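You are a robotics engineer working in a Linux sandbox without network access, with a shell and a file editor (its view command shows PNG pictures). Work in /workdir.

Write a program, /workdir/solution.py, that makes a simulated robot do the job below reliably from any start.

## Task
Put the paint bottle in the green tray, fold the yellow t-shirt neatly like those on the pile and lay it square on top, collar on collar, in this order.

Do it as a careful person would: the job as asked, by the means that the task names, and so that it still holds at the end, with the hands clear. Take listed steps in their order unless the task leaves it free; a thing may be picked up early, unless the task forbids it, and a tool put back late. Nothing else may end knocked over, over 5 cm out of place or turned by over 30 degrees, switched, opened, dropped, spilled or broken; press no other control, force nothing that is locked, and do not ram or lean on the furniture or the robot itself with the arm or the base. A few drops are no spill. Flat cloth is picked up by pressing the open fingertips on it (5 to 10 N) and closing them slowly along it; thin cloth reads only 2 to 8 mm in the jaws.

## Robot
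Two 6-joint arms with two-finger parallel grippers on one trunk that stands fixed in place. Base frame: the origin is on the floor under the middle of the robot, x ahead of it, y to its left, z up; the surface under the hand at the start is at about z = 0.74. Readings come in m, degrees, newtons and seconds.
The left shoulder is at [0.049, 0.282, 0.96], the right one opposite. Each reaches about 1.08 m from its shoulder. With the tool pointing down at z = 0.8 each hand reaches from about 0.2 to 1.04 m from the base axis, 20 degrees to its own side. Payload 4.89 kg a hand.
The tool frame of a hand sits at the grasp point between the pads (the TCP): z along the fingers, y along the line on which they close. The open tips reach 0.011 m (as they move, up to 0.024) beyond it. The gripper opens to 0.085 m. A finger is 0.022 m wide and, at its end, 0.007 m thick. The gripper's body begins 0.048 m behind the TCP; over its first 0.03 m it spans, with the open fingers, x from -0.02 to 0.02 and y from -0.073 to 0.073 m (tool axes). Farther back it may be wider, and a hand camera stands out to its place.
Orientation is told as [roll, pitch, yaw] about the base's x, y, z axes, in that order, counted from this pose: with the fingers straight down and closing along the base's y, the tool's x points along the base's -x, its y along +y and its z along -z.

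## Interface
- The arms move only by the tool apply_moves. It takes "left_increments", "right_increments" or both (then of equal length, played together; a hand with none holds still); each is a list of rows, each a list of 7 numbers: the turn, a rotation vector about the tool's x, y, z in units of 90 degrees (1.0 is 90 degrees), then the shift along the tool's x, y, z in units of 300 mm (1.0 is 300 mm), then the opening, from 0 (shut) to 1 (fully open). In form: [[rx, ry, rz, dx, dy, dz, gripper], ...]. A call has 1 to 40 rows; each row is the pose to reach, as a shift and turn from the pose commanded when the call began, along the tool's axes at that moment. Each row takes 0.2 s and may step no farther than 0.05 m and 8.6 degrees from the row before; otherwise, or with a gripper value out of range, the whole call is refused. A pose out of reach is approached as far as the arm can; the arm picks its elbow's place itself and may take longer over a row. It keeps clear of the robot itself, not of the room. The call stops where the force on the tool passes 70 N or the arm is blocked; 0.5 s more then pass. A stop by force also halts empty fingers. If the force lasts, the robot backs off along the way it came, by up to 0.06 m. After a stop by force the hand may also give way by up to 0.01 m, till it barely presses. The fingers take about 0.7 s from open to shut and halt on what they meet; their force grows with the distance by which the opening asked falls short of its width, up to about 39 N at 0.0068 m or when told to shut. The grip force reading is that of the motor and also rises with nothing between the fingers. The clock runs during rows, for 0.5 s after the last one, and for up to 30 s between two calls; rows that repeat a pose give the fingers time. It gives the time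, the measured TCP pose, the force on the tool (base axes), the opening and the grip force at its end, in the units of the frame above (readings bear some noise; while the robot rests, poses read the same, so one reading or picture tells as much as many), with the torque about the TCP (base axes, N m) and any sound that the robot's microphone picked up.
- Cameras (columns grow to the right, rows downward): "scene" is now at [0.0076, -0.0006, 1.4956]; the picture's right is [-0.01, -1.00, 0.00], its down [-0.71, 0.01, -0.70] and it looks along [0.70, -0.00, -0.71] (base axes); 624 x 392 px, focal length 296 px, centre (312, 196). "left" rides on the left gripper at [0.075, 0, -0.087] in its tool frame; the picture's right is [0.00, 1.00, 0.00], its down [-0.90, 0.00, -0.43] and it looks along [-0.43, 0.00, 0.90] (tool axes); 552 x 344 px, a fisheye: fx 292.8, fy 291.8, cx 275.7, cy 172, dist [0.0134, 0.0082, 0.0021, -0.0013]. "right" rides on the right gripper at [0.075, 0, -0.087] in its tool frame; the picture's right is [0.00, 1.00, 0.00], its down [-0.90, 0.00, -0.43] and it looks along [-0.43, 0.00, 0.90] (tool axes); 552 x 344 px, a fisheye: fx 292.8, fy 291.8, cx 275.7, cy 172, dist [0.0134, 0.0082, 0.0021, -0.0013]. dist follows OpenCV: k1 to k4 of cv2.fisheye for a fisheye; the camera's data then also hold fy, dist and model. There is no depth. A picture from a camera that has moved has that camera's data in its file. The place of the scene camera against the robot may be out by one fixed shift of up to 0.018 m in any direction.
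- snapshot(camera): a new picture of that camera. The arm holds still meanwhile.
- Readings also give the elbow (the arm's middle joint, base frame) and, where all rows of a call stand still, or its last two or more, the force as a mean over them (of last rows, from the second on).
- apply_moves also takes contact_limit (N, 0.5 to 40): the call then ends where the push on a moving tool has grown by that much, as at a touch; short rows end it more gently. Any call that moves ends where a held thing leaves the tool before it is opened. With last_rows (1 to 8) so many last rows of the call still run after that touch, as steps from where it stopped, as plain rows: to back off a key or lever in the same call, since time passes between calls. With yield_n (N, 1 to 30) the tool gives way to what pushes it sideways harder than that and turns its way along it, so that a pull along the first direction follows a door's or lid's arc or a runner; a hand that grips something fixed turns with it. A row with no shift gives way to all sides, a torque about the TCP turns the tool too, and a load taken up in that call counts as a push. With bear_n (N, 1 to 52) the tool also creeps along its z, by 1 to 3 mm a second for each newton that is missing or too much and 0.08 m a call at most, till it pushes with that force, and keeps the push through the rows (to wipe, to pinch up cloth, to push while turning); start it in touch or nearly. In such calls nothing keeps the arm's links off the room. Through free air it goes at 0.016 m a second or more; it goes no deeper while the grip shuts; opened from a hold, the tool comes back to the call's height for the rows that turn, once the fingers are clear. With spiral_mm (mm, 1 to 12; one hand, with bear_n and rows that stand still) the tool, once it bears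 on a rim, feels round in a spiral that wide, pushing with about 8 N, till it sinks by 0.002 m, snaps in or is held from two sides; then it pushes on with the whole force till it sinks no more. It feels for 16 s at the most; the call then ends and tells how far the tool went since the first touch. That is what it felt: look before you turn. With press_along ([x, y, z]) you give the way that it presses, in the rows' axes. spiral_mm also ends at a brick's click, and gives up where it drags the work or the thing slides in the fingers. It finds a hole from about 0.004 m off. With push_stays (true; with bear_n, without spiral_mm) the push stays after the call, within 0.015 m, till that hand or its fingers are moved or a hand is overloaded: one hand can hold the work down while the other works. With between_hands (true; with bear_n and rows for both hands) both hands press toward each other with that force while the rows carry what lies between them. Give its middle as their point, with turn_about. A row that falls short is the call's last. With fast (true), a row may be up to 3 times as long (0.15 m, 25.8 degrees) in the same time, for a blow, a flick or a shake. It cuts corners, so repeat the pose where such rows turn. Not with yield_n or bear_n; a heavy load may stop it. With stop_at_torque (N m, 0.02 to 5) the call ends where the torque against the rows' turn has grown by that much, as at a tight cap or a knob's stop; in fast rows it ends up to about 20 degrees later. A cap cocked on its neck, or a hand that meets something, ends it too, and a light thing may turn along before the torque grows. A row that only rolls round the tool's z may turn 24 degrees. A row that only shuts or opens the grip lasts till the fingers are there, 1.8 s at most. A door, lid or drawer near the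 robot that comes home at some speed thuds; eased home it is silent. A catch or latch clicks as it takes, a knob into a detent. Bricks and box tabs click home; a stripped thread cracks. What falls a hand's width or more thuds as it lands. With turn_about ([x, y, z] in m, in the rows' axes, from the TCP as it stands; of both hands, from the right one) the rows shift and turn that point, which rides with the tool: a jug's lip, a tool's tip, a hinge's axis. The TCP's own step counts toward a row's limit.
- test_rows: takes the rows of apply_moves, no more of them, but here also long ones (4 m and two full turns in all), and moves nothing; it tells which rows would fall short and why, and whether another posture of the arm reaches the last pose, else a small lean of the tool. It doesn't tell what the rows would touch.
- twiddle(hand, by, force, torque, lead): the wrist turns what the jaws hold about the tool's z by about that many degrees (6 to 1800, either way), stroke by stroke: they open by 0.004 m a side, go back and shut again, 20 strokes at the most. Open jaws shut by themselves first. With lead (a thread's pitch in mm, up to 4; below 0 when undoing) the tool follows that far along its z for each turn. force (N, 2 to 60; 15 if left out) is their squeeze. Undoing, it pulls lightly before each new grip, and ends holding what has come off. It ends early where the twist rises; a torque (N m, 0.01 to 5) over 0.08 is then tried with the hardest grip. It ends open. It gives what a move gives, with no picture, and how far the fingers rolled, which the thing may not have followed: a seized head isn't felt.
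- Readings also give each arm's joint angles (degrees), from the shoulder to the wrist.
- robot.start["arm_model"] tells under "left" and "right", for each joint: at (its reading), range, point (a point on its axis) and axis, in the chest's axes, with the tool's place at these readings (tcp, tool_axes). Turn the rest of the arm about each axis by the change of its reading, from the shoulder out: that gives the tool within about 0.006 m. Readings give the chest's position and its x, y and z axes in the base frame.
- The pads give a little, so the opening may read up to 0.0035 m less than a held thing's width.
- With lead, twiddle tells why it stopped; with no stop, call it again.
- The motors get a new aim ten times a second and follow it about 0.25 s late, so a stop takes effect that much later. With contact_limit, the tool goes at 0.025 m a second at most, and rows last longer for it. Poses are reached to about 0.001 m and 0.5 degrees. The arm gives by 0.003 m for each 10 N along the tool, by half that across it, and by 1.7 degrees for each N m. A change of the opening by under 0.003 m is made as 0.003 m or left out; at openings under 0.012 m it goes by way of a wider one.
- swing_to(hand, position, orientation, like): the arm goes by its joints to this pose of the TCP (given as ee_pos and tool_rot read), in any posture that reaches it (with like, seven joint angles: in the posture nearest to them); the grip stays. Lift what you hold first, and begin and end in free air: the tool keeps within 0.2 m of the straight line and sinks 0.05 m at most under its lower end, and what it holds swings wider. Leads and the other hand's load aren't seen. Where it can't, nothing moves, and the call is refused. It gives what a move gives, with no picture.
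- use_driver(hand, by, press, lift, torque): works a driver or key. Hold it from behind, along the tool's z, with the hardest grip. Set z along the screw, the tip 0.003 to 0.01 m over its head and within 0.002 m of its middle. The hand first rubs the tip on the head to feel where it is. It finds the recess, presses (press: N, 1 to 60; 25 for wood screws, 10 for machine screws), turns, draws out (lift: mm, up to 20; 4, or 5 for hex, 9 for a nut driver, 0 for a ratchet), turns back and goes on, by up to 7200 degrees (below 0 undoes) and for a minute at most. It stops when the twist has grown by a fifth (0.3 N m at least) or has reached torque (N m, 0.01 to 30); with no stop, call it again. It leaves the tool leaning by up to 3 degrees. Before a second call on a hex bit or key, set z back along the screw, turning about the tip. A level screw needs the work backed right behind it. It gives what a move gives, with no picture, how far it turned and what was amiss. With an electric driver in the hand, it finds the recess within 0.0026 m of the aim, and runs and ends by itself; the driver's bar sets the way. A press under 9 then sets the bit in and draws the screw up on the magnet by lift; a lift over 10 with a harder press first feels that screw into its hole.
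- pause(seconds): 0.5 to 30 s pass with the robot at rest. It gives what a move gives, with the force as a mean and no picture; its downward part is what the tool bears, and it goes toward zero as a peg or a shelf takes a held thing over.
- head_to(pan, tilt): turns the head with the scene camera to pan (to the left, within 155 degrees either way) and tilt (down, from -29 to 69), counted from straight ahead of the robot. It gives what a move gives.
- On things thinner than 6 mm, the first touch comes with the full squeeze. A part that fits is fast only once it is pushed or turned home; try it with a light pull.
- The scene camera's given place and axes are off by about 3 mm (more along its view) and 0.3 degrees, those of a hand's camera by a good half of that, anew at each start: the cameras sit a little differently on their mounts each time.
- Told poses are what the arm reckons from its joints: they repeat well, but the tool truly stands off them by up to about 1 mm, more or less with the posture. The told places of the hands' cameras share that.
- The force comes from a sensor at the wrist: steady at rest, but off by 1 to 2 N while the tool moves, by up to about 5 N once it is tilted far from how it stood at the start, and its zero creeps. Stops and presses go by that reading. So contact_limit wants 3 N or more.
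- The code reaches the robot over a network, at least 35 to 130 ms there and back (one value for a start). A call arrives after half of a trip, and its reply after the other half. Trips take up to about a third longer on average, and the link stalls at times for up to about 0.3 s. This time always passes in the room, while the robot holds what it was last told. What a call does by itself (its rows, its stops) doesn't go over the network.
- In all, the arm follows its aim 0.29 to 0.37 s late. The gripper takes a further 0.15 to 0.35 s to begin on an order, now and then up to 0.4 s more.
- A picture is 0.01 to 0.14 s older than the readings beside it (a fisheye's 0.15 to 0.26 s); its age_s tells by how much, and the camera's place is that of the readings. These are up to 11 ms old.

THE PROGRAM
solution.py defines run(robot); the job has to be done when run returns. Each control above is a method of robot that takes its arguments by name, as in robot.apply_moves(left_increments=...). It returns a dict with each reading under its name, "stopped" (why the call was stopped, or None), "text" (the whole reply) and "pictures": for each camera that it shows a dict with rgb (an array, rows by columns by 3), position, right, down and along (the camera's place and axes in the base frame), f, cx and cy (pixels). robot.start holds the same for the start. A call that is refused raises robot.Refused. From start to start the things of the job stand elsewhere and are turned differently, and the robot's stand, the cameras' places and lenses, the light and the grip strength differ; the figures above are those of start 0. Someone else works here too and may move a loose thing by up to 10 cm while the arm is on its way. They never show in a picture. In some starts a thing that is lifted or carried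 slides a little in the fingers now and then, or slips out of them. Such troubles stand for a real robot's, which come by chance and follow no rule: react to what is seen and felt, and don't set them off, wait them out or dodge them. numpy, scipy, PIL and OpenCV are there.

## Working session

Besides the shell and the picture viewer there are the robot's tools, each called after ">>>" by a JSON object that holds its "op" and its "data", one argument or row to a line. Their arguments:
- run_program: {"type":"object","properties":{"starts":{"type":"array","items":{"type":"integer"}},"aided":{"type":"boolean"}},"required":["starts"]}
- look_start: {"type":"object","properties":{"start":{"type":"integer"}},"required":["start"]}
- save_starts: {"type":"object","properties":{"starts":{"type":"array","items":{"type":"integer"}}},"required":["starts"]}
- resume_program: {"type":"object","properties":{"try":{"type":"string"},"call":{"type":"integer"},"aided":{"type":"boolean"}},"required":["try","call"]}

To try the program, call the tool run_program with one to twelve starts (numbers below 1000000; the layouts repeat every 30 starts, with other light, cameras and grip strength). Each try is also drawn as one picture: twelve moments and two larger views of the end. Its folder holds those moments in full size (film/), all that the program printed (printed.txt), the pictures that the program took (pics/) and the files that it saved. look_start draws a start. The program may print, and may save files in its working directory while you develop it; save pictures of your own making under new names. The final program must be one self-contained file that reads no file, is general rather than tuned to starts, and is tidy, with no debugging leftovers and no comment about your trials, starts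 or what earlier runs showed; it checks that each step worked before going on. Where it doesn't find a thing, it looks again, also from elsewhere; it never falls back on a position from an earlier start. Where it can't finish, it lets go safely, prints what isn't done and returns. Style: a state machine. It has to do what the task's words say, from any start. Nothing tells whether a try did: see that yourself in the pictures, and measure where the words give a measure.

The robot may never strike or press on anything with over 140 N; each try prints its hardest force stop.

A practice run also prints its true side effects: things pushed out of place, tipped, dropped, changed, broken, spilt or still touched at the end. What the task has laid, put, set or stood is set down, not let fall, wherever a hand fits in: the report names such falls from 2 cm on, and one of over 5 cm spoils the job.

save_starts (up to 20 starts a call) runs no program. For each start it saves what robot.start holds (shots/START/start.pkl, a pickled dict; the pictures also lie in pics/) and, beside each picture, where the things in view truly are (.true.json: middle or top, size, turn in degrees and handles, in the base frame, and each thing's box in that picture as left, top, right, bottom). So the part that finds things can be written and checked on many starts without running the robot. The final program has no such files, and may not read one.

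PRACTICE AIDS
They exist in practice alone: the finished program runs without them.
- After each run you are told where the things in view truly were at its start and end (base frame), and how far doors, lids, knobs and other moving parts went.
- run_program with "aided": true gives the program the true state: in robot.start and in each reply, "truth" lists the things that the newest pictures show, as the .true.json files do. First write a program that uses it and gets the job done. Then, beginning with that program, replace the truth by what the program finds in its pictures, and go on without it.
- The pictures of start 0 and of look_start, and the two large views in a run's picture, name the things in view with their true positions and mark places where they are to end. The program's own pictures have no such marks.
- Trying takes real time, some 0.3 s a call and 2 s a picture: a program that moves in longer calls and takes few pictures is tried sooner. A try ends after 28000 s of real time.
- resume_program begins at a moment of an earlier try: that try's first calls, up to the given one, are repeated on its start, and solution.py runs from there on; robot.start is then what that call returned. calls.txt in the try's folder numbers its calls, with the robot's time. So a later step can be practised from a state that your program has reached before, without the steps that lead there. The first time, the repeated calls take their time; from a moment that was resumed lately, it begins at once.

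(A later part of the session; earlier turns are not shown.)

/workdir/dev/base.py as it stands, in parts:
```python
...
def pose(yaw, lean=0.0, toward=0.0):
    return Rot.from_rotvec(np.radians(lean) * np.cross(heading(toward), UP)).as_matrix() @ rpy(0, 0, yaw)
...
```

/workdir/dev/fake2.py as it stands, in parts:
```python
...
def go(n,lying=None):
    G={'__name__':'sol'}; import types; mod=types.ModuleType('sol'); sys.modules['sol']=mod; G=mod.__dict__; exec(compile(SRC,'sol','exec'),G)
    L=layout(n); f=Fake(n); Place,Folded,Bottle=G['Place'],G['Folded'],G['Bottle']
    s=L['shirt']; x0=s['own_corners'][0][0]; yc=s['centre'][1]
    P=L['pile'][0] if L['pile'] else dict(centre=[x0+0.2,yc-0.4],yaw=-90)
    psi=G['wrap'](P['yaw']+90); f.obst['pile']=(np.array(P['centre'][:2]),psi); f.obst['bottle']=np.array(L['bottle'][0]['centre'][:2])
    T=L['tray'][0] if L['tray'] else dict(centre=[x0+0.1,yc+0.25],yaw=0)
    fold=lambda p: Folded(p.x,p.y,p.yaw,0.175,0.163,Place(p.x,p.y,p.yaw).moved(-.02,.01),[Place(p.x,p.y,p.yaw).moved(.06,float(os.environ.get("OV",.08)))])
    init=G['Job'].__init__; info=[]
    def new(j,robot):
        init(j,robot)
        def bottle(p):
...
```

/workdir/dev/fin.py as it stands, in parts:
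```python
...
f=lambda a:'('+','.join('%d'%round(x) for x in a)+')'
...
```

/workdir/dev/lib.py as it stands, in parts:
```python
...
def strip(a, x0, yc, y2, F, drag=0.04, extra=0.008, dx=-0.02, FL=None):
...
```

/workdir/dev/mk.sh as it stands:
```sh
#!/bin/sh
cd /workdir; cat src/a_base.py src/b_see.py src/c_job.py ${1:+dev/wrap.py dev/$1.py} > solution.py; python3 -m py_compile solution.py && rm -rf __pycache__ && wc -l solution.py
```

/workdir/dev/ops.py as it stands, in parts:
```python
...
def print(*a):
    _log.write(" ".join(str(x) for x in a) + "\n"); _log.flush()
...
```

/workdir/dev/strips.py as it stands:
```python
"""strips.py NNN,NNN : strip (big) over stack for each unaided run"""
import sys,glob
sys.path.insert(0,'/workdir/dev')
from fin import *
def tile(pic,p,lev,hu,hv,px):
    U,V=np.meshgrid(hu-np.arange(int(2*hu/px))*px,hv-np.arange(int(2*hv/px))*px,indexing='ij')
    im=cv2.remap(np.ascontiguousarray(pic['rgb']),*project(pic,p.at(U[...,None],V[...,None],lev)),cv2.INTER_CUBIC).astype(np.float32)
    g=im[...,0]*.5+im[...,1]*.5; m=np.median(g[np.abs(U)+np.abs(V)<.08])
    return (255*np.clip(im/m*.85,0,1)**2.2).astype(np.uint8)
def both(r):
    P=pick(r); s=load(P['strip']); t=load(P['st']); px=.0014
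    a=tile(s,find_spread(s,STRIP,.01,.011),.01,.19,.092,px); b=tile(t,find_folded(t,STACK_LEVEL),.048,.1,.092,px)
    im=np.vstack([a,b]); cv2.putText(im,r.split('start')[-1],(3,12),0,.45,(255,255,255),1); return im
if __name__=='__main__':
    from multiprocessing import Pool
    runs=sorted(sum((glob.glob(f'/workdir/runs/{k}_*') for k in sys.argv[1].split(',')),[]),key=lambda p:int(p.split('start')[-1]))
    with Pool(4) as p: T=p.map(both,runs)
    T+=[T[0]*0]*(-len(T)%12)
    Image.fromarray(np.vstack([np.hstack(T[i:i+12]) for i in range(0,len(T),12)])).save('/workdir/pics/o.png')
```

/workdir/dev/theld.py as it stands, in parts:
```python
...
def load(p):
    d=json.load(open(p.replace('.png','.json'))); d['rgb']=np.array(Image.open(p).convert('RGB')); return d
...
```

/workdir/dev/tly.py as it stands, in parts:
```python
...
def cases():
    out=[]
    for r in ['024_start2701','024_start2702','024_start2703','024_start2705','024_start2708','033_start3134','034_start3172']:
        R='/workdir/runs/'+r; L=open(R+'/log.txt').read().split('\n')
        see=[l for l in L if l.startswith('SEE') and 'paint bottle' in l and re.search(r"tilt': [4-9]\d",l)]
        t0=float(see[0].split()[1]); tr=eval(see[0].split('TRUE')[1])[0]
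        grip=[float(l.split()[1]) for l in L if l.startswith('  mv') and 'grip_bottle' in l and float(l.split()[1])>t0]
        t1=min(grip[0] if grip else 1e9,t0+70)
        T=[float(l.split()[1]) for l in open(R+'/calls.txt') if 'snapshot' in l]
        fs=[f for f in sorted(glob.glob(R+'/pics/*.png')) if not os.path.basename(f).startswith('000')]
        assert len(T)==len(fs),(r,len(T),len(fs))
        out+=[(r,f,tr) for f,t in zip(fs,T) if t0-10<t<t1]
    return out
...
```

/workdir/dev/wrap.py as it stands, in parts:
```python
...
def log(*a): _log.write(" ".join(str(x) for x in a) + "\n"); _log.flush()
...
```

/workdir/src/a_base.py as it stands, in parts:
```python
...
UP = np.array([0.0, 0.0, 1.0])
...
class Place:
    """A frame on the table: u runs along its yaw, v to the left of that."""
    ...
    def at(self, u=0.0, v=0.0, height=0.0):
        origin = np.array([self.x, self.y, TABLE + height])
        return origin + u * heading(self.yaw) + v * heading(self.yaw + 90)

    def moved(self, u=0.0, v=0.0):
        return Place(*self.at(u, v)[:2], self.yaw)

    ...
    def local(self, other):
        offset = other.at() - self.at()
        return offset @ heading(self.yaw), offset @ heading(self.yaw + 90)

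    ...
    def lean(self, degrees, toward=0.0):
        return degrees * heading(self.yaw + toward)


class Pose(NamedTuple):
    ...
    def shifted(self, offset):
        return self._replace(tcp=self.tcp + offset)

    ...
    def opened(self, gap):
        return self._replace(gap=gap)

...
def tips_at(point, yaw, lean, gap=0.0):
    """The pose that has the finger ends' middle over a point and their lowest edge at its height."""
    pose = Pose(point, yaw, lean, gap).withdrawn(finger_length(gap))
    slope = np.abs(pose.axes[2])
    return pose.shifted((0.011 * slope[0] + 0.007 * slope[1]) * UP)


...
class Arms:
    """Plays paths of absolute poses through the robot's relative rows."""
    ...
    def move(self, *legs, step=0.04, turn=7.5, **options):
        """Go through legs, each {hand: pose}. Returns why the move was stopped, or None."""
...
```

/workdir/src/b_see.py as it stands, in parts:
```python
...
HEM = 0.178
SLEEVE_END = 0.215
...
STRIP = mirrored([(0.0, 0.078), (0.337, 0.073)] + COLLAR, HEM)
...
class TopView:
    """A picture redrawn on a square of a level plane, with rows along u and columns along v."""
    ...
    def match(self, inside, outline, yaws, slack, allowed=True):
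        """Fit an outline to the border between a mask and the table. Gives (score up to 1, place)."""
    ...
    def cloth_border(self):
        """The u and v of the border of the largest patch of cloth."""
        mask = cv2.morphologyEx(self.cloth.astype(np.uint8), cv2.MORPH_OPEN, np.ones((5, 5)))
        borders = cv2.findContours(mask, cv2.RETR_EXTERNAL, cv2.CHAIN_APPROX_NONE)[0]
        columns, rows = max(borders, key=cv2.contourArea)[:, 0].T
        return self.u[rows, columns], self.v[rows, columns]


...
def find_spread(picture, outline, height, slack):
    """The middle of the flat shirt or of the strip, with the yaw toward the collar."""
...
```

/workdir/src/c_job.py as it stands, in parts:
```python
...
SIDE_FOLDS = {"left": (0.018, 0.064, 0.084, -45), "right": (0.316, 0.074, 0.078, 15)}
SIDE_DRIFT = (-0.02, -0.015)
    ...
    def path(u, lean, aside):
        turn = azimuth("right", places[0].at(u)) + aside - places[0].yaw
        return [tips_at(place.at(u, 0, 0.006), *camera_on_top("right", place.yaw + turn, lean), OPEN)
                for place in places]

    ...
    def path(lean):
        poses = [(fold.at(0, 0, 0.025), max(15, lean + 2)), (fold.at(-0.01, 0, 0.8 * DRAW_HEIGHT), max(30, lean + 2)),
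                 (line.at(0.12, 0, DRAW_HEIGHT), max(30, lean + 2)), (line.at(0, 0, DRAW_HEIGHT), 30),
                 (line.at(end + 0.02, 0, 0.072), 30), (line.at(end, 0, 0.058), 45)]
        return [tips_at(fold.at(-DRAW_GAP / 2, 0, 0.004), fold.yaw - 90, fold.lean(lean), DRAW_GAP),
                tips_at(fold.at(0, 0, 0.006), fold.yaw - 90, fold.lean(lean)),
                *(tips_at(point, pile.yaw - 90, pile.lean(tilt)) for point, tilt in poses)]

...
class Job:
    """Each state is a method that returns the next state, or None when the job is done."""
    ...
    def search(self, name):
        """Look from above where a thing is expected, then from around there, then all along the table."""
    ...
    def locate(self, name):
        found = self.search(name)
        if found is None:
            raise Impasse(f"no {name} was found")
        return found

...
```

View /workdir/pics/o.png

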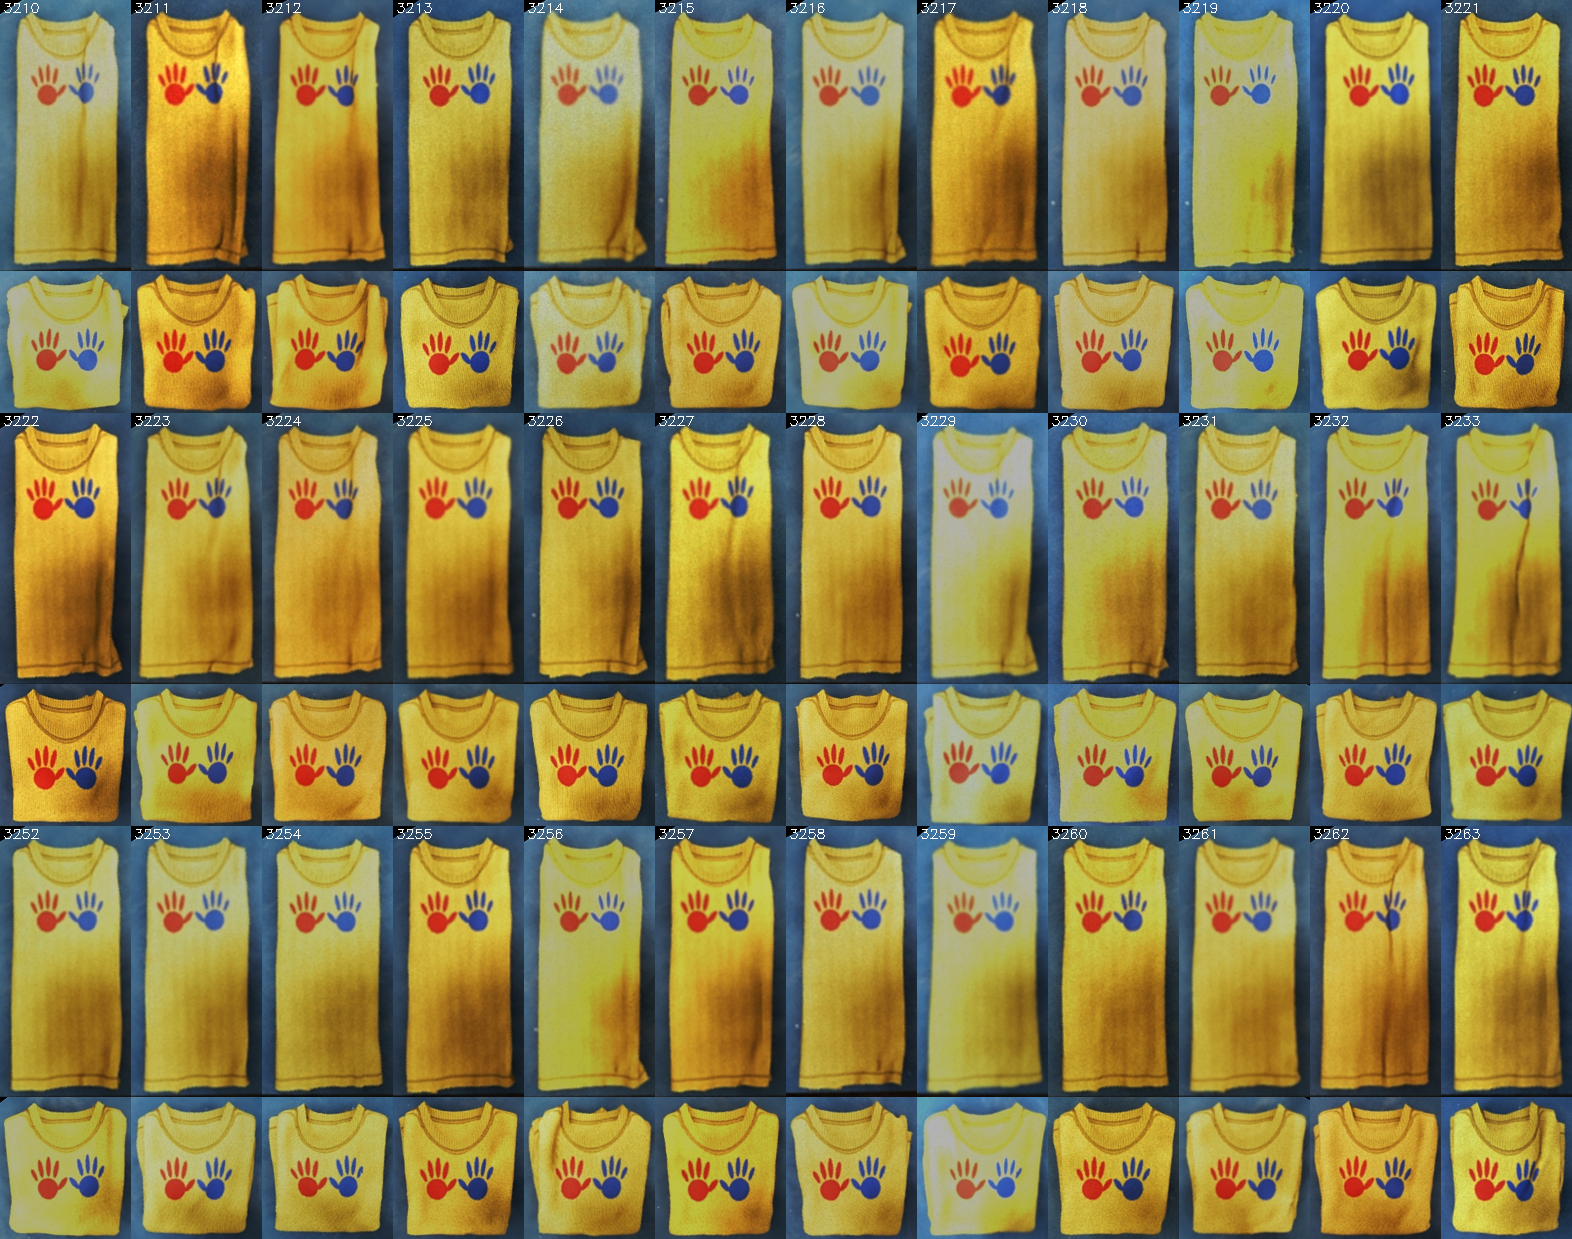

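```bash
cd /workdir; cat > dev/strips2.py <<'E'
"""strips2.py NNN,NNN : strips of logged runs with pinch gaps and true corners"""
import sys,glob,pickle,re,ast
sys.path.insert(0,'/workdir/dev')
from strips import *
def one2(r):
    fs=sorted(glob.glob(r+'/v*_strip.pkl'))
    if not fs: return None
    L=open(r+'/log.txt').read().split('\n'); out=[]; txt=r.split('start')[-1]
    for l in L:
        if re.search(r'fold_sides>(pinch|follow) ',l): txt+=' g'+'/'.join('%.1f'%(float(x)*1e3) for x in re.findall(r' g([\d.]+)',l))
        if l.startswith('VAR'): txt+=' '+l[4:]
    sees=[l for l in L if re.match(r'SEE .*? \d+ strip',l)]
    for fn,l in list(zip(fs,sees))[:NS]:
        s=pickle.load(open(fn,'rb')); p=find_spread(s,STRIP,.01,.011)
        if p is None: txt+=' NOT FOUND'; p=Place(*map(float,re.findall(r'flat t-shirt x=(\S+) y=(\S+) yaw=(\S+)','\n'.join(L))[0]))
        t=ast.literal_eval(l.split('TRUE')[1].strip())
        u,v=TopView(s,p,.22,.01,.001).cloth_border(); W=[np.ptp(v[np.abs(u-a)<.01])*1e3 for a in (-.16,0,.12)]
        txt+=' W'+f(W)
        if t and 'own_corners' in t[0]:
            txt+=' '+' '.join(n+f([*np.multiply(p.local(Place(c[0],c[1],0)),1e3)[1:],(c[2]-.74)*1e3]) for n,c in zip(('hL','hR','sR','sL','nk'),t[0]['own_corners']+[t[0]['neck']]))+' top%d'%round((t[0]['top_z']-.74)*1e3)
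        out.append(tile(s,p,.01,.19,.092,.0014))
    out+=[out[0]*0]*(NS-len(out))
    im=np.vstack(out); cv2.putText(im,r.split('start')[-1],(3,12),0,.45,(255,255,255),1); return txt,im
NS=int(sys.argv[2]) if len(sys.argv)>2 else 1
if __name__=='__main__':
    from multiprocessing import Pool
    runs=sum((sorted(glob.glob(f'/workdir/runs/{k}_*'),key=lambda p:int(p.split('start')[-1])) for k in sys.argv[1].split(',')),[])
    with Pool(4) as p: R=[x for x in p.map(one2,runs) if x]
    for t,_ in R: print(t)
    T=[i for _,i in R]; T+=[T[0]*0]*(-len(T)%12)
    Image.fromarray(np.vstack([np.hstack(T[i:i+12]) for i in range(0,len(T),12)])).save('/workdir/pics/o.png')
E
python3 dev/strips2.py 032,036
```

```text
3120 g5.4/3.7 W(157,149,142) hL(27,2) hR(-38,2) sR(41,7) sL(-64,1) nk(3,2) top29
3121 g4.4/4.4 W(153,148,140) hL(22,2) hR(-29,1) sR(48,7) sL(-64,1) nk(4,2) top27
3122 g3.5/6.8 W(146,145,144) hL(18,2) hR(-54,2) sR(52,12) sL(-59,1) nk(11,2) top28
3123 g5.5/4.9 W(140,141,142) hL(15,2) hR(-41,1) sR(50,10) sL(-64,1) nk(6,2) top29
3124 g3.2/4.3 W(148,151,146) hL(23,2) hR(-36,1) sR(44,5) sL(-59,1) nk(4,2) top27
3125 g5.3/5.3 W(148,144,141) hL(22,2) hR(-25,1) sR(54,12) sL(-67,1) nk(-3,2) top22
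3127 g5.1/4.4 W(149,146,144) hL(25,2) hR(-47,2) sR(46,7) sL(-68,1) nk(1,2) top31
3128 g3.1/2.9 W(153,153,149) hL(30,2) hR(-42,2) sR(47,11) sL(-54,1) nk(6,2) top25
3129 g3.1/3.7 W(152,141,139) hL(22,2) hR(-60,2) sR(51,10) sL(-65,2) nk(10,2) top28
3130 g5.1/4.3 W(144,149,142) hL(19,2) hR(-52,2) sR(44,9) sL(-62,1) nk(2,2) top29
3131 g3.2/3.6 W(157,151,143) hL(27,2) hR(-36,2) sR(41,7) sL(-62,1) nk(2,2) top31
3180 g2.7/3.2 W(150,147,142) hL(18,2) hR(-37,2) sR(47,11) sL(-62,1) nk(2,2) top21
3181 g5.9/4.7 W(140,146,145) hL(20,2) hR(-48,2) sR(47,8) sL(-62,1) nk(4,2) top30
3182 g4.8/2.8 W(155,144,140) hL(25,2) hR(-40,1) sR(51,10) sL(-60,2) nk(8,2) top25
3183 g5.2/4.0 W(147,144,146) hL(24,2) hR(-57,1) sR(49,7) sL(-67,1) nk(2,2) top30
```

View /workdir/pics/o.png

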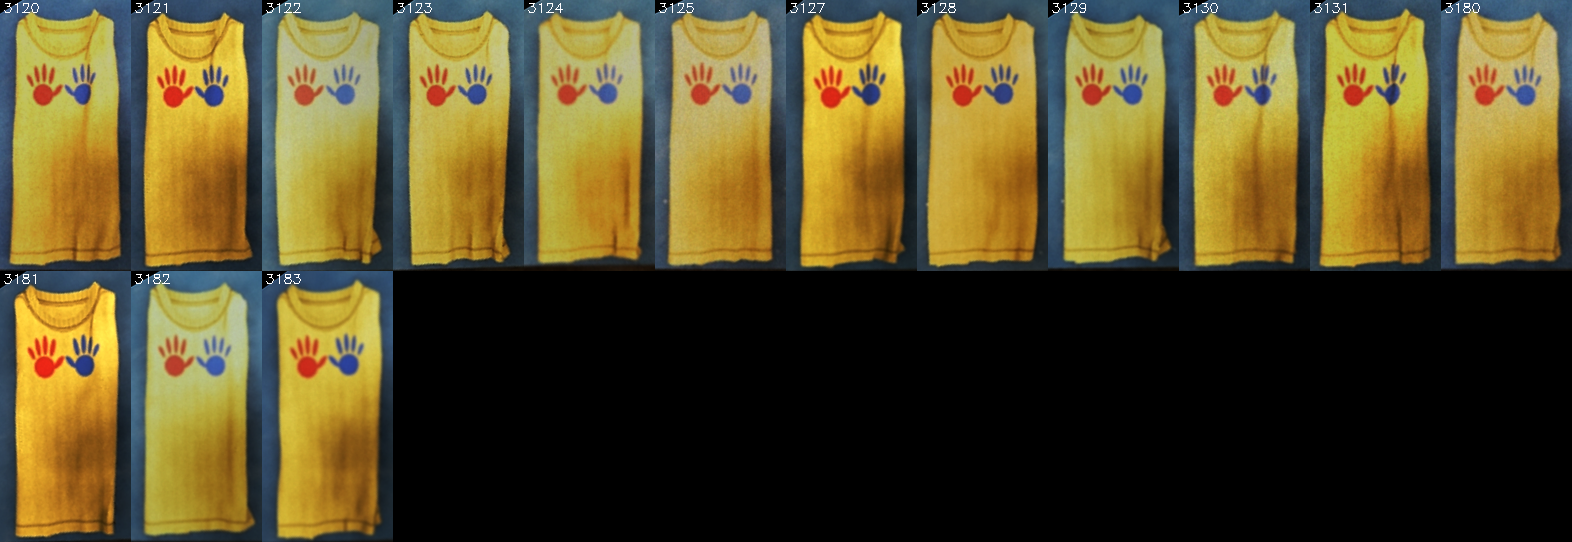

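```bash
cd /workdir; grep -n "def strip" -A28 dev/p7.py | cut -c1-210; grep "fold_sides" runs/032_start3131/log.txt | cut -c1-260 | tail -4
```

```text
7:def strip(a, x0, yc, y2, drag=0.04, extra=0.0, dx=-0.02):
8-    L2 = {"left": lv(30, -45), "right": lv(30, 15)}
9-    E = {"left": V(x0 + 0.018, yc - F, TZ), "right": V(x0 + 0.316, yc - F, TZ)}
10-    lr = lean_for("right", E["right"], 0, 0, 8); ln = {"left": lv(max(lr - 6, lean_for("left", E["left"], 0, 0, 8)), 0), "right": lv(lr, 0)}
11-    via = [{"right": hand(E["right"] + 0.1 * UP, 0, ln["right"] + lv(4, 0))}, {"left": hand(E["left"] + V(-0.03, 0.03, 0.1), 0, ln["left"] + lv(5, 0))}]
12-    ridge(a, {h: (E[h], leaned(0, ln[h])) for h in HANDS}, via=via)
13-    X = {h: tip_of(a, h)[0] for h in HANDS}
14-    both = lambda y, z, f=1, dx=0: {h: hand(V(X[h] + dx, y, TZ + z), 0, ln[h] + (L2[h] - ln[h]) * f) for h in HANDS}
15-    yL = y2 + F; yt = yL - 0.137 - drag
16-    a.go(both(yc - F + 0.01, 0.06, 0.4), both(yc - F + 0.03, 0.15), both(yt, 0.27, 1, dx), both(yt - 0.005, 0.29, 1, dx), both(yt + 0.01, 0.268, 1, dx), both(yL + 0.012, 0.135, 1, dx), step=0.025)
17-    a.go(*[both(yL - (0.132 + extra) * np.sin(t), 0.012 + 0.12 * np.cos(t), 1, dx) for t in np.radians(np.arange(10, 91, 10))], step=0.02); a.show("laid")
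18-    let_go(a, {h: V(0, -1, 0) for h in HANDS}, w=0.045)
19-def outline(pic, z, b):
20-    im = ortho(pic, z, *b).astype(float) + 1
21-    m = (im[..., 0] > 1.12 * im[..., 2]) & (im[..., 1] > 1.1 * im[..., 2]) & (im[..., 0] > 0.85 * im[..., 1]) & (im[..., 1] > 90)
22-    m = cv2.morphologyEx(m.astype(np.uint8), cv2.MORPH_OPEN, np.ones((5, 5)))
23-    c = max(cv2.findContours(m, cv2.RETR_EXTERNAL, cv2.CHAIN_APPROX_NONE)[0], key=cv2.contourArea)[:, 0]
24-    return np.stack([b[1] - c[:, 1] * 0.001, b[3] - c[:, 0] * 0.001], 1)
25-def view(a, x, y, tag, z=0.747, half=0.14):
26-    a.go({"left": (a.p["left"] + V(-0.05, 0.05, 0.06), None, None), "right": (a.p["right"] + V(-0.02, -0.02, 0.06), None, None)}, {"left": PARK["left"]}, {"right": (V(x, y, 1.0), rpy(0, 8, 0), 1)}, step=0.04
27-    r = a.robot.snapshot(camera="right")
28-    if "right" not in r["pictures"]: return None
29-    o = outline(r["pictures"]["right"], z, (x - 0.2, x + 0.26, y - half, y + half))
30-    print(tag, "x", o[:, 0].min().round(3), o[:, 0].max().round(3), "y", o[:, 1].min().round(3), o[:, 1].max().round(3))
31-    return o
32-def edges(o, x):
33-    s = o[abs(o[:, 0] - x) < 0.006, 1]; return s.max(), s.min()
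34-def run(robot):
35-    a = Arms(robot); var = int(os.getcwd().split("start")[-1]) // 30 % 5
  mv 119.3 fold_sides>pinch>press None | l [0.6304, -0.0399, 0.7656] [-0.1, -7.8, 0.1] F[-2.4, 1.1, 6.5] g0.04 | r [0.9288, -0.0495, 0.7655] [-0.1, -7.6, -0.1] F[-1.9, 0.2, 6.8] g0.04 
  mv 123.8 fold_sides>pinch None | l [0.6311, -0.0384, 0.7675] [-0.2, -7.9, 0.2] F[-0.4, -0.5, 5.3] g0.0032 | r [0.9291, -0.0484, 0.7673] [0.0, -7.8, -0.1] F[-1.1, -1.8, 6.8] g0.0036 
  mv 131.5 fold_sides>follow>follow None | l [0.6046, -0.012, 0.7763] [-22.0, -20.5, 3.9] F[1.3, 0.5, 1.1] g0.0032 | r [0.8996, -0.0334, 0.7755] [8.7, -29.0, -2.2] F[-0.4, 1.2, 1.1] g0.0036 
  mv 133.9 fold_sides>release None | l [0.6048, -0.0347, 0.8358] [-21.9, -20.5, 3.9] F[0.4, 0.2, 0.2] g0.0448 | r [0.9001, -0.0558, 0.8351] [8.6, -28.9, -2.2] F[0.6, 0.7, 0.1] g0.0448 
```

```bash
cd /workdir; cat > dev/v44.py <<'E'
SWEEP = [0.015, 0.03][START % 2]
log("VAR sweep", SWEEP)
def release(s, hands, back, gap=0.04):
    start = {hand: s.pose[hand] for hand in hands}; k = SWEEP / 0.0225
    stages = [(1 / 3, 0.001), (2 / 3, 0.002), (1, 0.003), (1 + k / 3, 0.004), (1 + 2 * k / 3, 0.005), (1 + k, 0.006), (1 + k, 0.01), (1 + k, 0.06)]
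    s.move(*[{h: pose.shifted(share * back + rise * UP).opened(min(1, share) * gap) for h, pose in start.items()} for share, rise in stages], step=0.025)
Arms.release = release
def fold_in_half(s):
    s.locate("strip"); s.not_done.clear()
Job.fold_in_half = fold_in_half
E
sh dev/mk.sh v44
```

```text
1029 solution.py
```

>>> {"op": "run_program", "data": {
  "starts": [3270,3271,3272,3277,3280,3281,3284,3287,3292,3293,3298,3299],
  "aided": true
}}

```text
start 3270: the program ran to its end; ended at 120 s after 44 calls; force stops 0; side effects: none; picture: runs/044_start3270/film.png
truly, at the start (base frame, m): paint bottle middle [0.759, -0.299, 0.79], turned -88.0 degrees; green tray inside top [0.759, 0.193, 0.744], turned -81.0 degrees; yellow t-shirt middle [0.799, -0.075, 0.742], its own corners (two of the hem, then the upper outer ends) [[0.616, 0.06, 0.742], [0.616, -0.21, 0.745], [0.886, -0.285, 0.743], [0.887, 0.134, 0.743]], the middle of its top edge [0.96, -0.075, 0.742], 100% lying open; green tray middle [0.759, 0.193, 0.75], turned -81.0 degrees; folded yellow t-shirt middle [0.785, -0.473, 0.77], turned -68.0 degrees; folded yellow t-shirt middle [0.78, -0.466, 0.75], turned -71.0 degrees; paint pot strip middle [0.76, 0.65, 0.748], turned -12.0 degrees
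truly, at the end (base frame, m): paint bottle middle [0.759, 0.197, 0.794], turned -54.0 degrees; green tray inside top [0.759, 0.193, 0.744], turned -81.0 degrees; yellow t-shirt middle [0.776, -0.089, 0.748], its own corners (two of the hem, then the upper outer ends) [[0.59, -0.061, 0.742], [0.601, -0.126, 0.741], [0.87, -0.047, 0.746], [0.852, -0.15, 0.741]], the middle of its top edge [0.934, -0.085, 0.742], 52% lying open; paint pot strip middle [0.76, 0.65, 0.748], turned -12.0 degrees; green tray middle [0.759, 0.193, 0.75], turned -81.0 degrees
Done.

start 3271: the program ran to its end; ended at 129 s after 47 calls; force stops 0; side effects: none; picture: runs/044_start3271/film.png
truly, at the start (base frame, m): paint bottle middle [0.717, -0.269, 0.79], turned -60.0 degrees; green tray inside top [0.71, 0.182, 0.744], turned -100.0 degrees; yellow t-shirt middle [0.799, -0.075, 0.742], its own corners (two of the hem, then the upper outer ends) [[0.616, 0.06, 0.742], [0.616, -0.21, 0.745], [0.886, -0.285, 0.743], [0.887, 0.134, 0.743]], the middle of its top edge [0.96, -0.075, 0.742], 100% lying open; green tray middle [0.71, 0.182, 0.75], turned -100.0 degrees; folded yellow t-shirt middle [0.722, -0.497, 0.77], turned -94.0 degrees; folded yellow t-shirt middle [0.719, -0.498, 0.75], turned -97.0 degrees
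truly, at the end (base frame, m): paint bottle middle [0.711, 0.181, 0.794], turned -28.0 degrees; green tray inside top [0.71, 0.182, 0.744], turned -100.0 degrees; yellow t-shirt middle [0.777, -0.093, 0.748], its own corners (two of the hem, then the upper outer ends) [[0.595, -0.078, 0.742], [0.606, -0.131, 0.742], [0.874, -0.037, 0.752], [0.856, -0.155, 0.741]], the middle of its top edge [0.935, -0.085, 0.742], 49% lying open; paint pot strip middle [0.76, 0.65, 0.748], turned -12.0 degrees; green tray middle [0.71, 0.182, 0.75], turned -100.0 degrees
Done.

start 3272: the program ran to its end; ended at 128 s after 44 calls; force stops 0; side effects: none; picture: runs/044_start3272/film.png
truly, at the start (base frame, m): paint bottle middle [0.867, -0.293, 0.79], turned -91.0 degrees; green tray inside top [0.799, 0.205, 0.744], turned -95.0 degrees; yellow t-shirt middle [0.849, -0.075, 0.742], its own corners (two of the hem, then the upper outer ends) [[0.666, 0.059, 0.742], [0.666, -0.21, 0.745], [0.936, -0.285, 0.743], [0.937, 0.134, 0.743]], the middle of its top edge [1.01, -0.075, 0.742], 100% lying open; folded yellow t-shirt middle [0.779, -0.481, 0.77], turned -88.0 degrees; folded yellow t-shirt middle [0.776, -0.478, 0.75], turned -90.0 degrees; green tray middle [0.799, 0.205, 0.75], turned -95.0 degrees
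truly, at the end (base frame, m): paint bottle middle [0.801, 0.208, 0.794], turned -59.0 degrees; green tray inside top [0.799, 0.205, 0.744], turned -95.0 degrees; yellow t-shirt middle [0.827, -0.09, 0.748], its own corners (two of the hem, then the upper outer ends) [[0.641, -0.065, 0.742], [0.654, -0.131, 0.742], [0.923, -0.039, 0.749], [0.906, -0.152, 0.741]], the middle of its top edge [0.985, -0.085, 0.742], 51% lying open; paint pot strip middle [0.81, 0.65, 0.748], turned -12.0 degrees
Done.

start 3277: the program ran to its end; ended at 128 s after 46 calls; force stops 0; side effects: none; picture: runs/044_start3277/film.png
truly, at the start (base frame, m): paint bottle middle [0.629, -0.188, 0.79], turned -81.0 degrees; green tray inside top [0.684, 0.273, 0.744], turned -89.0 degrees; yellow t-shirt middle [0.799, 0.025, 0.742], its own corners (two of the hem, then the upper outer ends) [[0.617, 0.16, 0.742], [0.616, -0.11, 0.745], [0.886, -0.185, 0.743], [0.887, 0.234, 0.743]], the middle of its top edge [0.96, 0.025, 0.742], 100% lying open; green tray middle [0.684, 0.273, 0.75], turned -89.0 degrees; folded yellow t-shirt middle [0.725, -0.348, 0.77], turned -84.0 degrees; folded yellow t-shirt middle [0.723, -0.343, 0.75], turned -87.0 degrees
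truly, at the end (base frame, m): paint bottle middle [0.68, 0.275, 0.794], turned -51.0 degrees; green tray inside top [0.684, 0.273, 0.744], turned -89.0 degrees; yellow t-shirt middle [0.778, 0.008, 0.748], its own corners (two of the hem, then the upper outer ends) [[0.594, 0.033, 0.742], [0.604, -0.032, 0.742], [0.872, 0.046, 0.745], [0.859, -0.047, 0.741]], the middle of its top edge [0.936, 0.011, 0.742], 53% lying open; green tray middle [0.684, 0.273, 0.75], turned -89.0 degrees; paint pot strip middle [0.76, 0.75, 0.748], turned -12.0 degrees
Done.

start 3280: the program ran to its end; ended at 126 s after 44 calls; force stops 0; side effects: none; picture: runs/044_start3280/film.png
truly, at the start (base frame, m): paint bottle middle [0.688, -0.32, 0.79], turned -109.0 degrees; green tray inside top [0.739, 0.147, 0.744], turned -95.0 degrees; yellow t-shirt middle [0.848, -0.125, 0.742], its own corners (two of the hem, then the upper outer ends) [[0.666, 0.009, 0.742], [0.666, -0.26, 0.745], [0.936, -0.335, 0.743], [0.936, 0.084, 0.743]], the middle of its top edge [1.009, -0.125, 0.742], 100% lying open; green tray middle [0.739, 0.147, 0.75], turned -95.0 degrees
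truly, at the end (base frame, m): paint bottle middle [0.738, 0.149, 0.794], turned -75.0 degrees; green tray inside top [0.739, 0.147, 0.744], turned -95.0 degrees; yellow t-shirt middle [0.828, -0.141, 0.747], its own corners (two of the hem, then the upper outer ends) [[0.644, -0.118, 0.742], [0.656, -0.178, 0.742], [0.924, -0.095, 0.746], [0.908, -0.203, 0.741]], the middle of its top edge [0.986, -0.139, 0.742], 51% lying open; paint pot strip middle [0.81, 0.6, 0.748], turned -12.0 degrees
Done.

start 3281: the program ran to its end; ended at 130 s after 46 calls; force stops 0; side effects: none; picture: runs/044_start3281/film.png
truly, at the start (base frame, m): paint bottle middle [0.7, -0.205, 0.79], turned -59.0 degrees; green tray inside top [0.706, 0.276, 0.744], turned -70.0 degrees; yellow t-shirt middle [0.799, 0.025, 0.742], its own corners (two of the hem, then the upper outer ends) [[0.617, 0.16, 0.742], [0.616, -0.11, 0.745], [0.886, -0.185, 0.743], [0.887, 0.234, 0.743]], the middle of its top edge [0.96, 0.025, 0.742], 100% lying open; folded yellow t-shirt middle [0.737, -0.387, 0.77], turned -92.0 degrees; folded yellow t-shirt middle [0.733, -0.387, 0.75], turned -94.0 degrees; green tray middle [0.706, 0.276, 0.75], turned -70.0 degrees
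truly, at the end (base frame, m): paint bottle middle [0.707, 0.28, 0.794], turned -27.0 degrees; green tray inside top [0.706, 0.275, 0.744], turned -70.0 degrees; yellow t-shirt middle [0.777, 0.008, 0.748], its own corners (two of the hem, then the upper outer ends) [[0.594, 0.024, 0.742], [0.605, -0.036, 0.742], [0.866, 0.052, 0.746], [0.862, -0.047, 0.741]], the middle of its top edge [0.935, 0.011, 0.742], 49% lying open; green tray middle [0.706, 0.275, 0.75], turned -70.0 degrees; paint pot strip middle [0.76, 0.75, 0.748], turned -12.0 degrees
Done.

start 3284: the program ran to its end; ended at 125 s after 44 calls; force stops 0; side effects: none; picture: runs/044_start3284/film.png
truly, at the start (base frame, m): paint bottle middle [0.738, -0.298, 0.79], turned -83.0 degrees; green tray inside top [0.737, 0.165, 0.744], turned -87.0 degrees; yellow t-shirt middle [0.849, -0.075, 0.742], its own corners (two of the hem, then the upper outer ends) [[0.666, 0.059, 0.742], [0.666, -0.21, 0.745], [0.936, -0.285, 0.743], [0.937, 0.134, 0.743]], the middle of its top edge [1.01, -0.075, 0.742], 100% lying open; green tray middle [0.737, 0.165, 0.75], turned -87.0 degrees; folded yellow t-shirt middle [0.851, -0.471, 0.77], turned -68.0 degrees; folded yellow t-shirt middle [0.846, -0.464, 0.75], turned -71.0 degrees
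truly, at the end (base frame, m): paint bottle middle [0.738, 0.166, 0.794], turned -50.0 degrees; green tray inside top [0.737, 0.165, 0.744], turned -87.0 degrees; yellow t-shirt middle [0.827, -0.091, 0.748], its own corners (two of the hem, then the upper outer ends) [[0.641, -0.064, 0.742], [0.652, -0.123, 0.741], [0.923, -0.05, 0.747], [0.905, -0.156, 0.741]], the middle of its top edge [0.984, -0.088, 0.742], 51% lying open; paint pot strip middle [0.81, 0.65, 0.748], turned -12.0 degrees
Done.

start 3287: the program ran to its end; ended at 131 s after 46 calls; force stops 0; side effects: none; picture: runs/044_start3287/film.png
truly, at the start (base frame, m): paint bottle middle [0.807, -0.247, 0.79], turned -58.0 degrees; green tray inside top [0.744, 0.256, 0.744], turned -94.0 degrees; yellow t-shirt middle [0.799, -0.025, 0.742], its own corners (two of the hem, then the upper outer ends) [[0.617, 0.11, 0.742], [0.616, -0.16, 0.745], [0.886, -0.235, 0.743], [0.887, 0.184, 0.743]], the middle of its top edge [0.96, -0.025, 0.742], 100% lying open; folded yellow t-shirt middle [0.736, -0.447, 0.77], turned -101.0 degrees; folded yellow t-shirt middle [0.733, -0.451, 0.75], turned -103.0 degrees; green tray middle [0.744, 0.256, 0.75], turned -94.0 degrees
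truly, at the end (base frame, m): paint bottle middle [0.747, 0.253, 0.794], turned -25.0 degrees; green tray inside top [0.744, 0.256, 0.744], turned -94.0 degrees; yellow t-shirt middle [0.777, -0.048, 0.747], its own corners (two of the hem, then the upper outer ends) [[0.595, -0.03, 0.742], [0.607, -0.098, 0.742], [0.871, 0.005, 0.751], [0.858, -0.108, 0.741]], the middle of its top edge [0.935, -0.042, 0.742], 51% lying open; paint pot strip middle [0.76, 0.7, 0.748], turned -12.0 degrees; green tray middle [0.744, 0.256, 0.75], turned -94.0 degrees
Done.

start 3292: the program ran to its end; ended at 129 s after 46 calls; force stops 0; side effects: none; picture: runs/044_start3292/film.png
truly, at the start (base frame, m): paint bottle middle [0.701, -0.248, 0.79], turned -67.0 degrees; green tray inside top [0.719, 0.261, 0.744], turned -68.0 degrees; yellow t-shirt middle [0.799, -0.025, 0.742], its own corners (two of the hem, then the upper outer ends) [[0.617, 0.11, 0.742], [0.616, -0.16, 0.745], [0.886, -0.235, 0.743], [0.887, 0.184, 0.743]], the middle of its top edge [0.96, -0.025, 0.742], 100% lying open; green tray middle [0.719, 0.261, 0.75], turned -68.0 degrees; folded yellow t-shirt middle [0.767, -0.439, 0.77], turned -73.0 degrees; folded yellow t-shirt middle [0.763, -0.431, 0.75], turned -76.0 degrees
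truly, at the end (base frame, m): paint bottle middle [0.719, 0.264, 0.794], turned -32.0 degrees; green tray inside top [0.719, 0.261, 0.744], turned -68.0 degrees; yellow t-shirt middle [0.777, -0.041, 0.748], its own corners (two of the hem, then the upper outer ends) [[0.596, -0.025, 0.742], [0.604, -0.09, 0.742], [0.873, 0.009, 0.75], [0.857, -0.099, 0.741]], the middle of its top edge [0.935, -0.039, 0.742], 51% lying open; paint pot strip middle [0.76, 0.7, 0.748], turned -12.0 degrees; green tray middle [0.719, 0.261, 0.75], turned -68.0 degrees
Done.

start 3293: the program ran to its end; ended at 123 s after 43 calls; force stops 0; side effects: none; picture: runs/044_start3293/film.png
truly, at the start (base frame, m): paint bottle middle [0.678, -0.244, 0.79], turned -80.0 degrees; green tray inside top [0.749, 0.186, 0.744], turned -59.0 degrees; yellow t-shirt middle [0.849, -0.075, 0.742], its own corners (two of the hem, then the upper outer ends) [[0.666, 0.059, 0.742], [0.666, -0.21, 0.745], [0.936, -0.285, 0.743], [0.937, 0.134, 0.743]], the middle of its top edge [1.01, -0.075, 0.742], 100% lying open; folded yellow t-shirt middle [0.862, -0.437, 0.77], turned -105.0 degrees; green tray middle [0.749, 0.186, 0.75], turned -59.0 degrees; folded yellow t-shirt middle [0.859, -0.441, 0.75], turned -108.0 degrees
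truly, at the end (base frame, m): paint bottle middle [0.75, 0.19, 0.794], turned -51.0 degrees; green tray inside top [0.749, 0.186, 0.744], turned -59.0 degrees; yellow t-shirt middle [0.826, -0.095, 0.747], its own corners (two of the hem, then the upper outer ends) [[0.639, -0.067, 0.742], [0.655, -0.134, 0.742], [0.921, -0.043, 0.747], [0.906, -0.153, 0.741]], the middle of its top edge [0.983, -0.086, 0.742], 51% lying open; paint pot strip middle [0.81, 0.65, 0.748], turned -12.0 degrees; green tray middle [0.749, 0.186, 0.75], turned -59.0 degrees
Done.

start 3298: the program ran to its end; ended at 127 s after 44 calls; force stops 0; side effects: none; picture: runs/044_start3298/film.png
truly, at the start (base frame, m): paint bottle middle [0.641, -0.298, 0.79], turned -82.0 degrees; green tray inside top [0.734, 0.217, 0.744], turned -92.0 degrees; yellow t-shirt middle [0.799, -0.075, 0.742], its own corners (two of the hem, then the upper outer ends) [[0.616, 0.06, 0.742], [0.616, -0.21, 0.745], [0.886, -0.285, 0.743], [0.887, 0.134, 0.743]], the middle of its top edge [0.96, -0.075, 0.742], 100% lying open; green tray middle [0.734, 0.217, 0.75], turned -92.0 degrees; folded yellow t-shirt middle [0.819, -0.44, 0.77], turned -66.0 degrees; folded yellow t-shirt middle [0.814, -0.433, 0.75], turned -68.0 degrees
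truly, at the end (base frame, m): paint bottle middle [0.733, 0.22, 0.794], turned -46.0 degrees; green tray inside top [0.734, 0.217, 0.744], turned -92.0 degrees; yellow t-shirt middle [0.775, -0.088, 0.748], its own corners (two of the hem, then the upper outer ends) [[0.589, -0.048, 0.742], [0.602, -0.136, 0.742], [0.871, -0.043, 0.747], [0.852, -0.145, 0.741]], the middle of its top edge [0.932, -0.086, 0.742], 52% lying open; paint pot strip middle [0.76, 0.65, 0.748], turned -12.0 degrees; green tray middle [0.734, 0.217, 0.75], turned -92.0 degrees
Done.

start 3299: the program ran to its end; ended at 126 s after 43 calls; force stops 0; side effects: none; picture: runs/044_start3299/film.png
truly, at the start (base frame, m): paint bottle middle [0.76, -0.303, 0.79], turned -108.0 degrees; green tray inside top [0.76, 0.129, 0.744], turned -87.0 degrees; yellow t-shirt middle [0.848, -0.125, 0.742], its own corners (two of the hem, then the upper outer ends) [[0.666, 0.009, 0.742], [0.666, -0.26, 0.745], [0.936, -0.335, 0.743], [0.936, 0.084, 0.743]], the middle of its top edge [1.009, -0.125, 0.742], 100% lying open; folded yellow t-shirt middle [0.802, -0.526, 0.77], turned -126.0 degrees; folded yellow t-shirt middle [0.8, -0.518, 0.75], turned -128.0 degrees; green tray middle [0.76, 0.129, 0.75], turned -87.0 degrees
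truly, at the end (base frame, m): paint bottle middle [0.76, 0.132, 0.794], turned -76.0 degrees; green tray inside top [0.76, 0.129, 0.744], turned -87.0 degrees; yellow t-shirt middle [0.827, -0.139, 0.748], its own corners (two of the hem, then the upper outer ends) [[0.64, -0.112, 0.742], [0.653, -0.175, 0.742], [0.922, -0.089, 0.748], [0.906, -0.196, 0.741]], the middle of its top edge [0.984, -0.133, 0.742], 52% lying open; paint pot strip middle [0.81, 0.6, 0.748], turned -12.0 degrees
Done.
```

```bash
cd /workdir; sh dev/mk.sh; python3 dev/strips2.py 044
```

```text
971 solution.py
3270 sweep 0.015 g3.1/3.5 g3.1/3.5 W(156,149,142) hL(28,2) hR(-37,1) sR(40,6) sL(-63,1) nk(2,2) top28
3271 sweep 0.03 g4.3/4.3 g4.3/4.3 W(146,143,143) hL(19,2) hR(-34,2) sR(54,12) sL(-63,1) nk(5,2) top21
3272 sweep 0.015 g3.0/3.4 g3.0/3.4 W(147,146,144) hL(22,2) hR(-44,2) sR(49,9) sL(-64,1) nk(3,2) top28
3277 sweep 0.03 g5.1/4.8 g3.2/4.5 W(158,144,148) hL(24,2) hR(-42,2) sR(33,5) sL(-60,1) nk(-3,2) top25
3280 sweep 0.015 g3.2/3.6 g3.2/3.6 W(142,147,142) hL(18,2) hR(-42,2) sR(46,6) sL(-62,1) nk(3,2) top24
3281 sweep 0.03 g5.2/4.7 g4.7/4.7 W(147,140,143) hL(20,2) hR(-40,2) sR(40,6) sL(-59,1) nk(-3,2) top25
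3284 sweep 0.015 g4.1/4.4 g4.1/4.4 W(152,146,138) hL(25,2) hR(-34,1) sR(42,7) sL(-64,1) nk(5,2) top26
3287 sweep 0.03 g5.1/4.1 g4.9/4.1 W(154,142,144) hL(24,2) hR(-44,2) sR(54,11) sL(-59,1) nk(6,2) top21
3292 sweep 0.015 g3.2/3.6 g2.8/3.6 W(152,147,146) hL(15,2) hR(-50,2) sR(49,10) sL(-59,1) nk(1,2) top29
3293 sweep 0.03 g5.9/4.1 g3.3/4.1 W(147,146,144) hL(32,2) hR(-36,2) sR(46,7) sL(-63,1) nk(1,2) top22
3298 sweep 0.015 g4.4/4.8 g4.4/4.4 W(159,152,147) hL(34,2) hR(-54,2) sR(43,7) sL(-59,1) nk(2,2) top28
3299 sweep 0.03 g5.3/4.3 g4.8/4.3 W(149,144,143) hL(30,2) hR(-33,2) sR(48,8) sL(-59,1) nk(3,2) top26
```

View /workdir/pics/o.png

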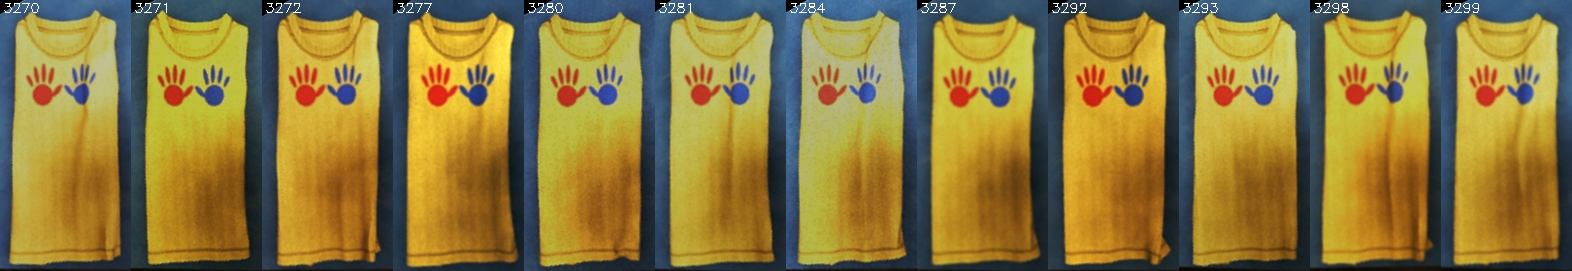

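```bash
cd /workdir; cat > dev/v45.py <<'E'
SWEEP = 0.03; K = [0.12, 0.24][START % 2]
log("VAR k", K)
def release(s, hands, back, gap=0.04):
    start = {hand: s.pose[hand] for hand in hands}; k = SWEEP / 0.0225
    stages = [(1 / 3, 0.001), (2 / 3, 0.002), (1, 0.003), (1 + k / 3, 0.004), (1 + 2 * k / 3, 0.005), (1 + k, 0.006), (1 + k, 0.01), (1 + k, 0.06)]
    s.move(*[{h: pose.shifted(share * back + rise * UP).opened(min(1, share) * gap) for h, pose in start.items()} for share, rise in stages], step=0.025)
Arms.release = release
def side_path(hand, shirt, shift, lean):
    u, right, left, toward = SIDE_FOLDS[hand]
    hem = shirt.moved(-HEM)
    first, last = hem.lean(lean), hem.lean(max(30, lean), toward)
    crease = shift + left
    hang = crease - (SLEEVE_END - left) - 0.04
    top, width = 0.212 + right, right + left - 0.024
    points = [(hang, top - 0.02), (hang - 0.005, top), (hang + 0.01, top - 0.022), (crease + 0.012, width + 0.003)]
    points += [(crease - (width + 0.005) * np.sin(a) * (1 - K * np.sin(2 * a)), 0.012 + (width - 0.012) * np.cos(a) * (1 - K * np.sin(2 * a)))
               for a in np.radians(np.arange(10, 91, 10))]
    return [tips_at(hem.at(u, -right, 0.004), hem.yaw, first, 0.04),
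            tips_at(hem.at(u, 0.01 - right, 0.06), hem.yaw, 0.6 * first + 0.4 * last),
            tips_at(hem.at(u, 0.03 - right, 0.15), hem.yaw, last),
            *(tips_at(hem.at(u + SIDE_DRIFT[0], v, height), hem.yaw, last) for v, height in points)]
def fold_in_half(s):
    s.locate("strip"); s.not_done.clear()
Job.fold_in_half = fold_in_half
E
sh dev/mk.sh v45
```

```text
1043 solution.py
```

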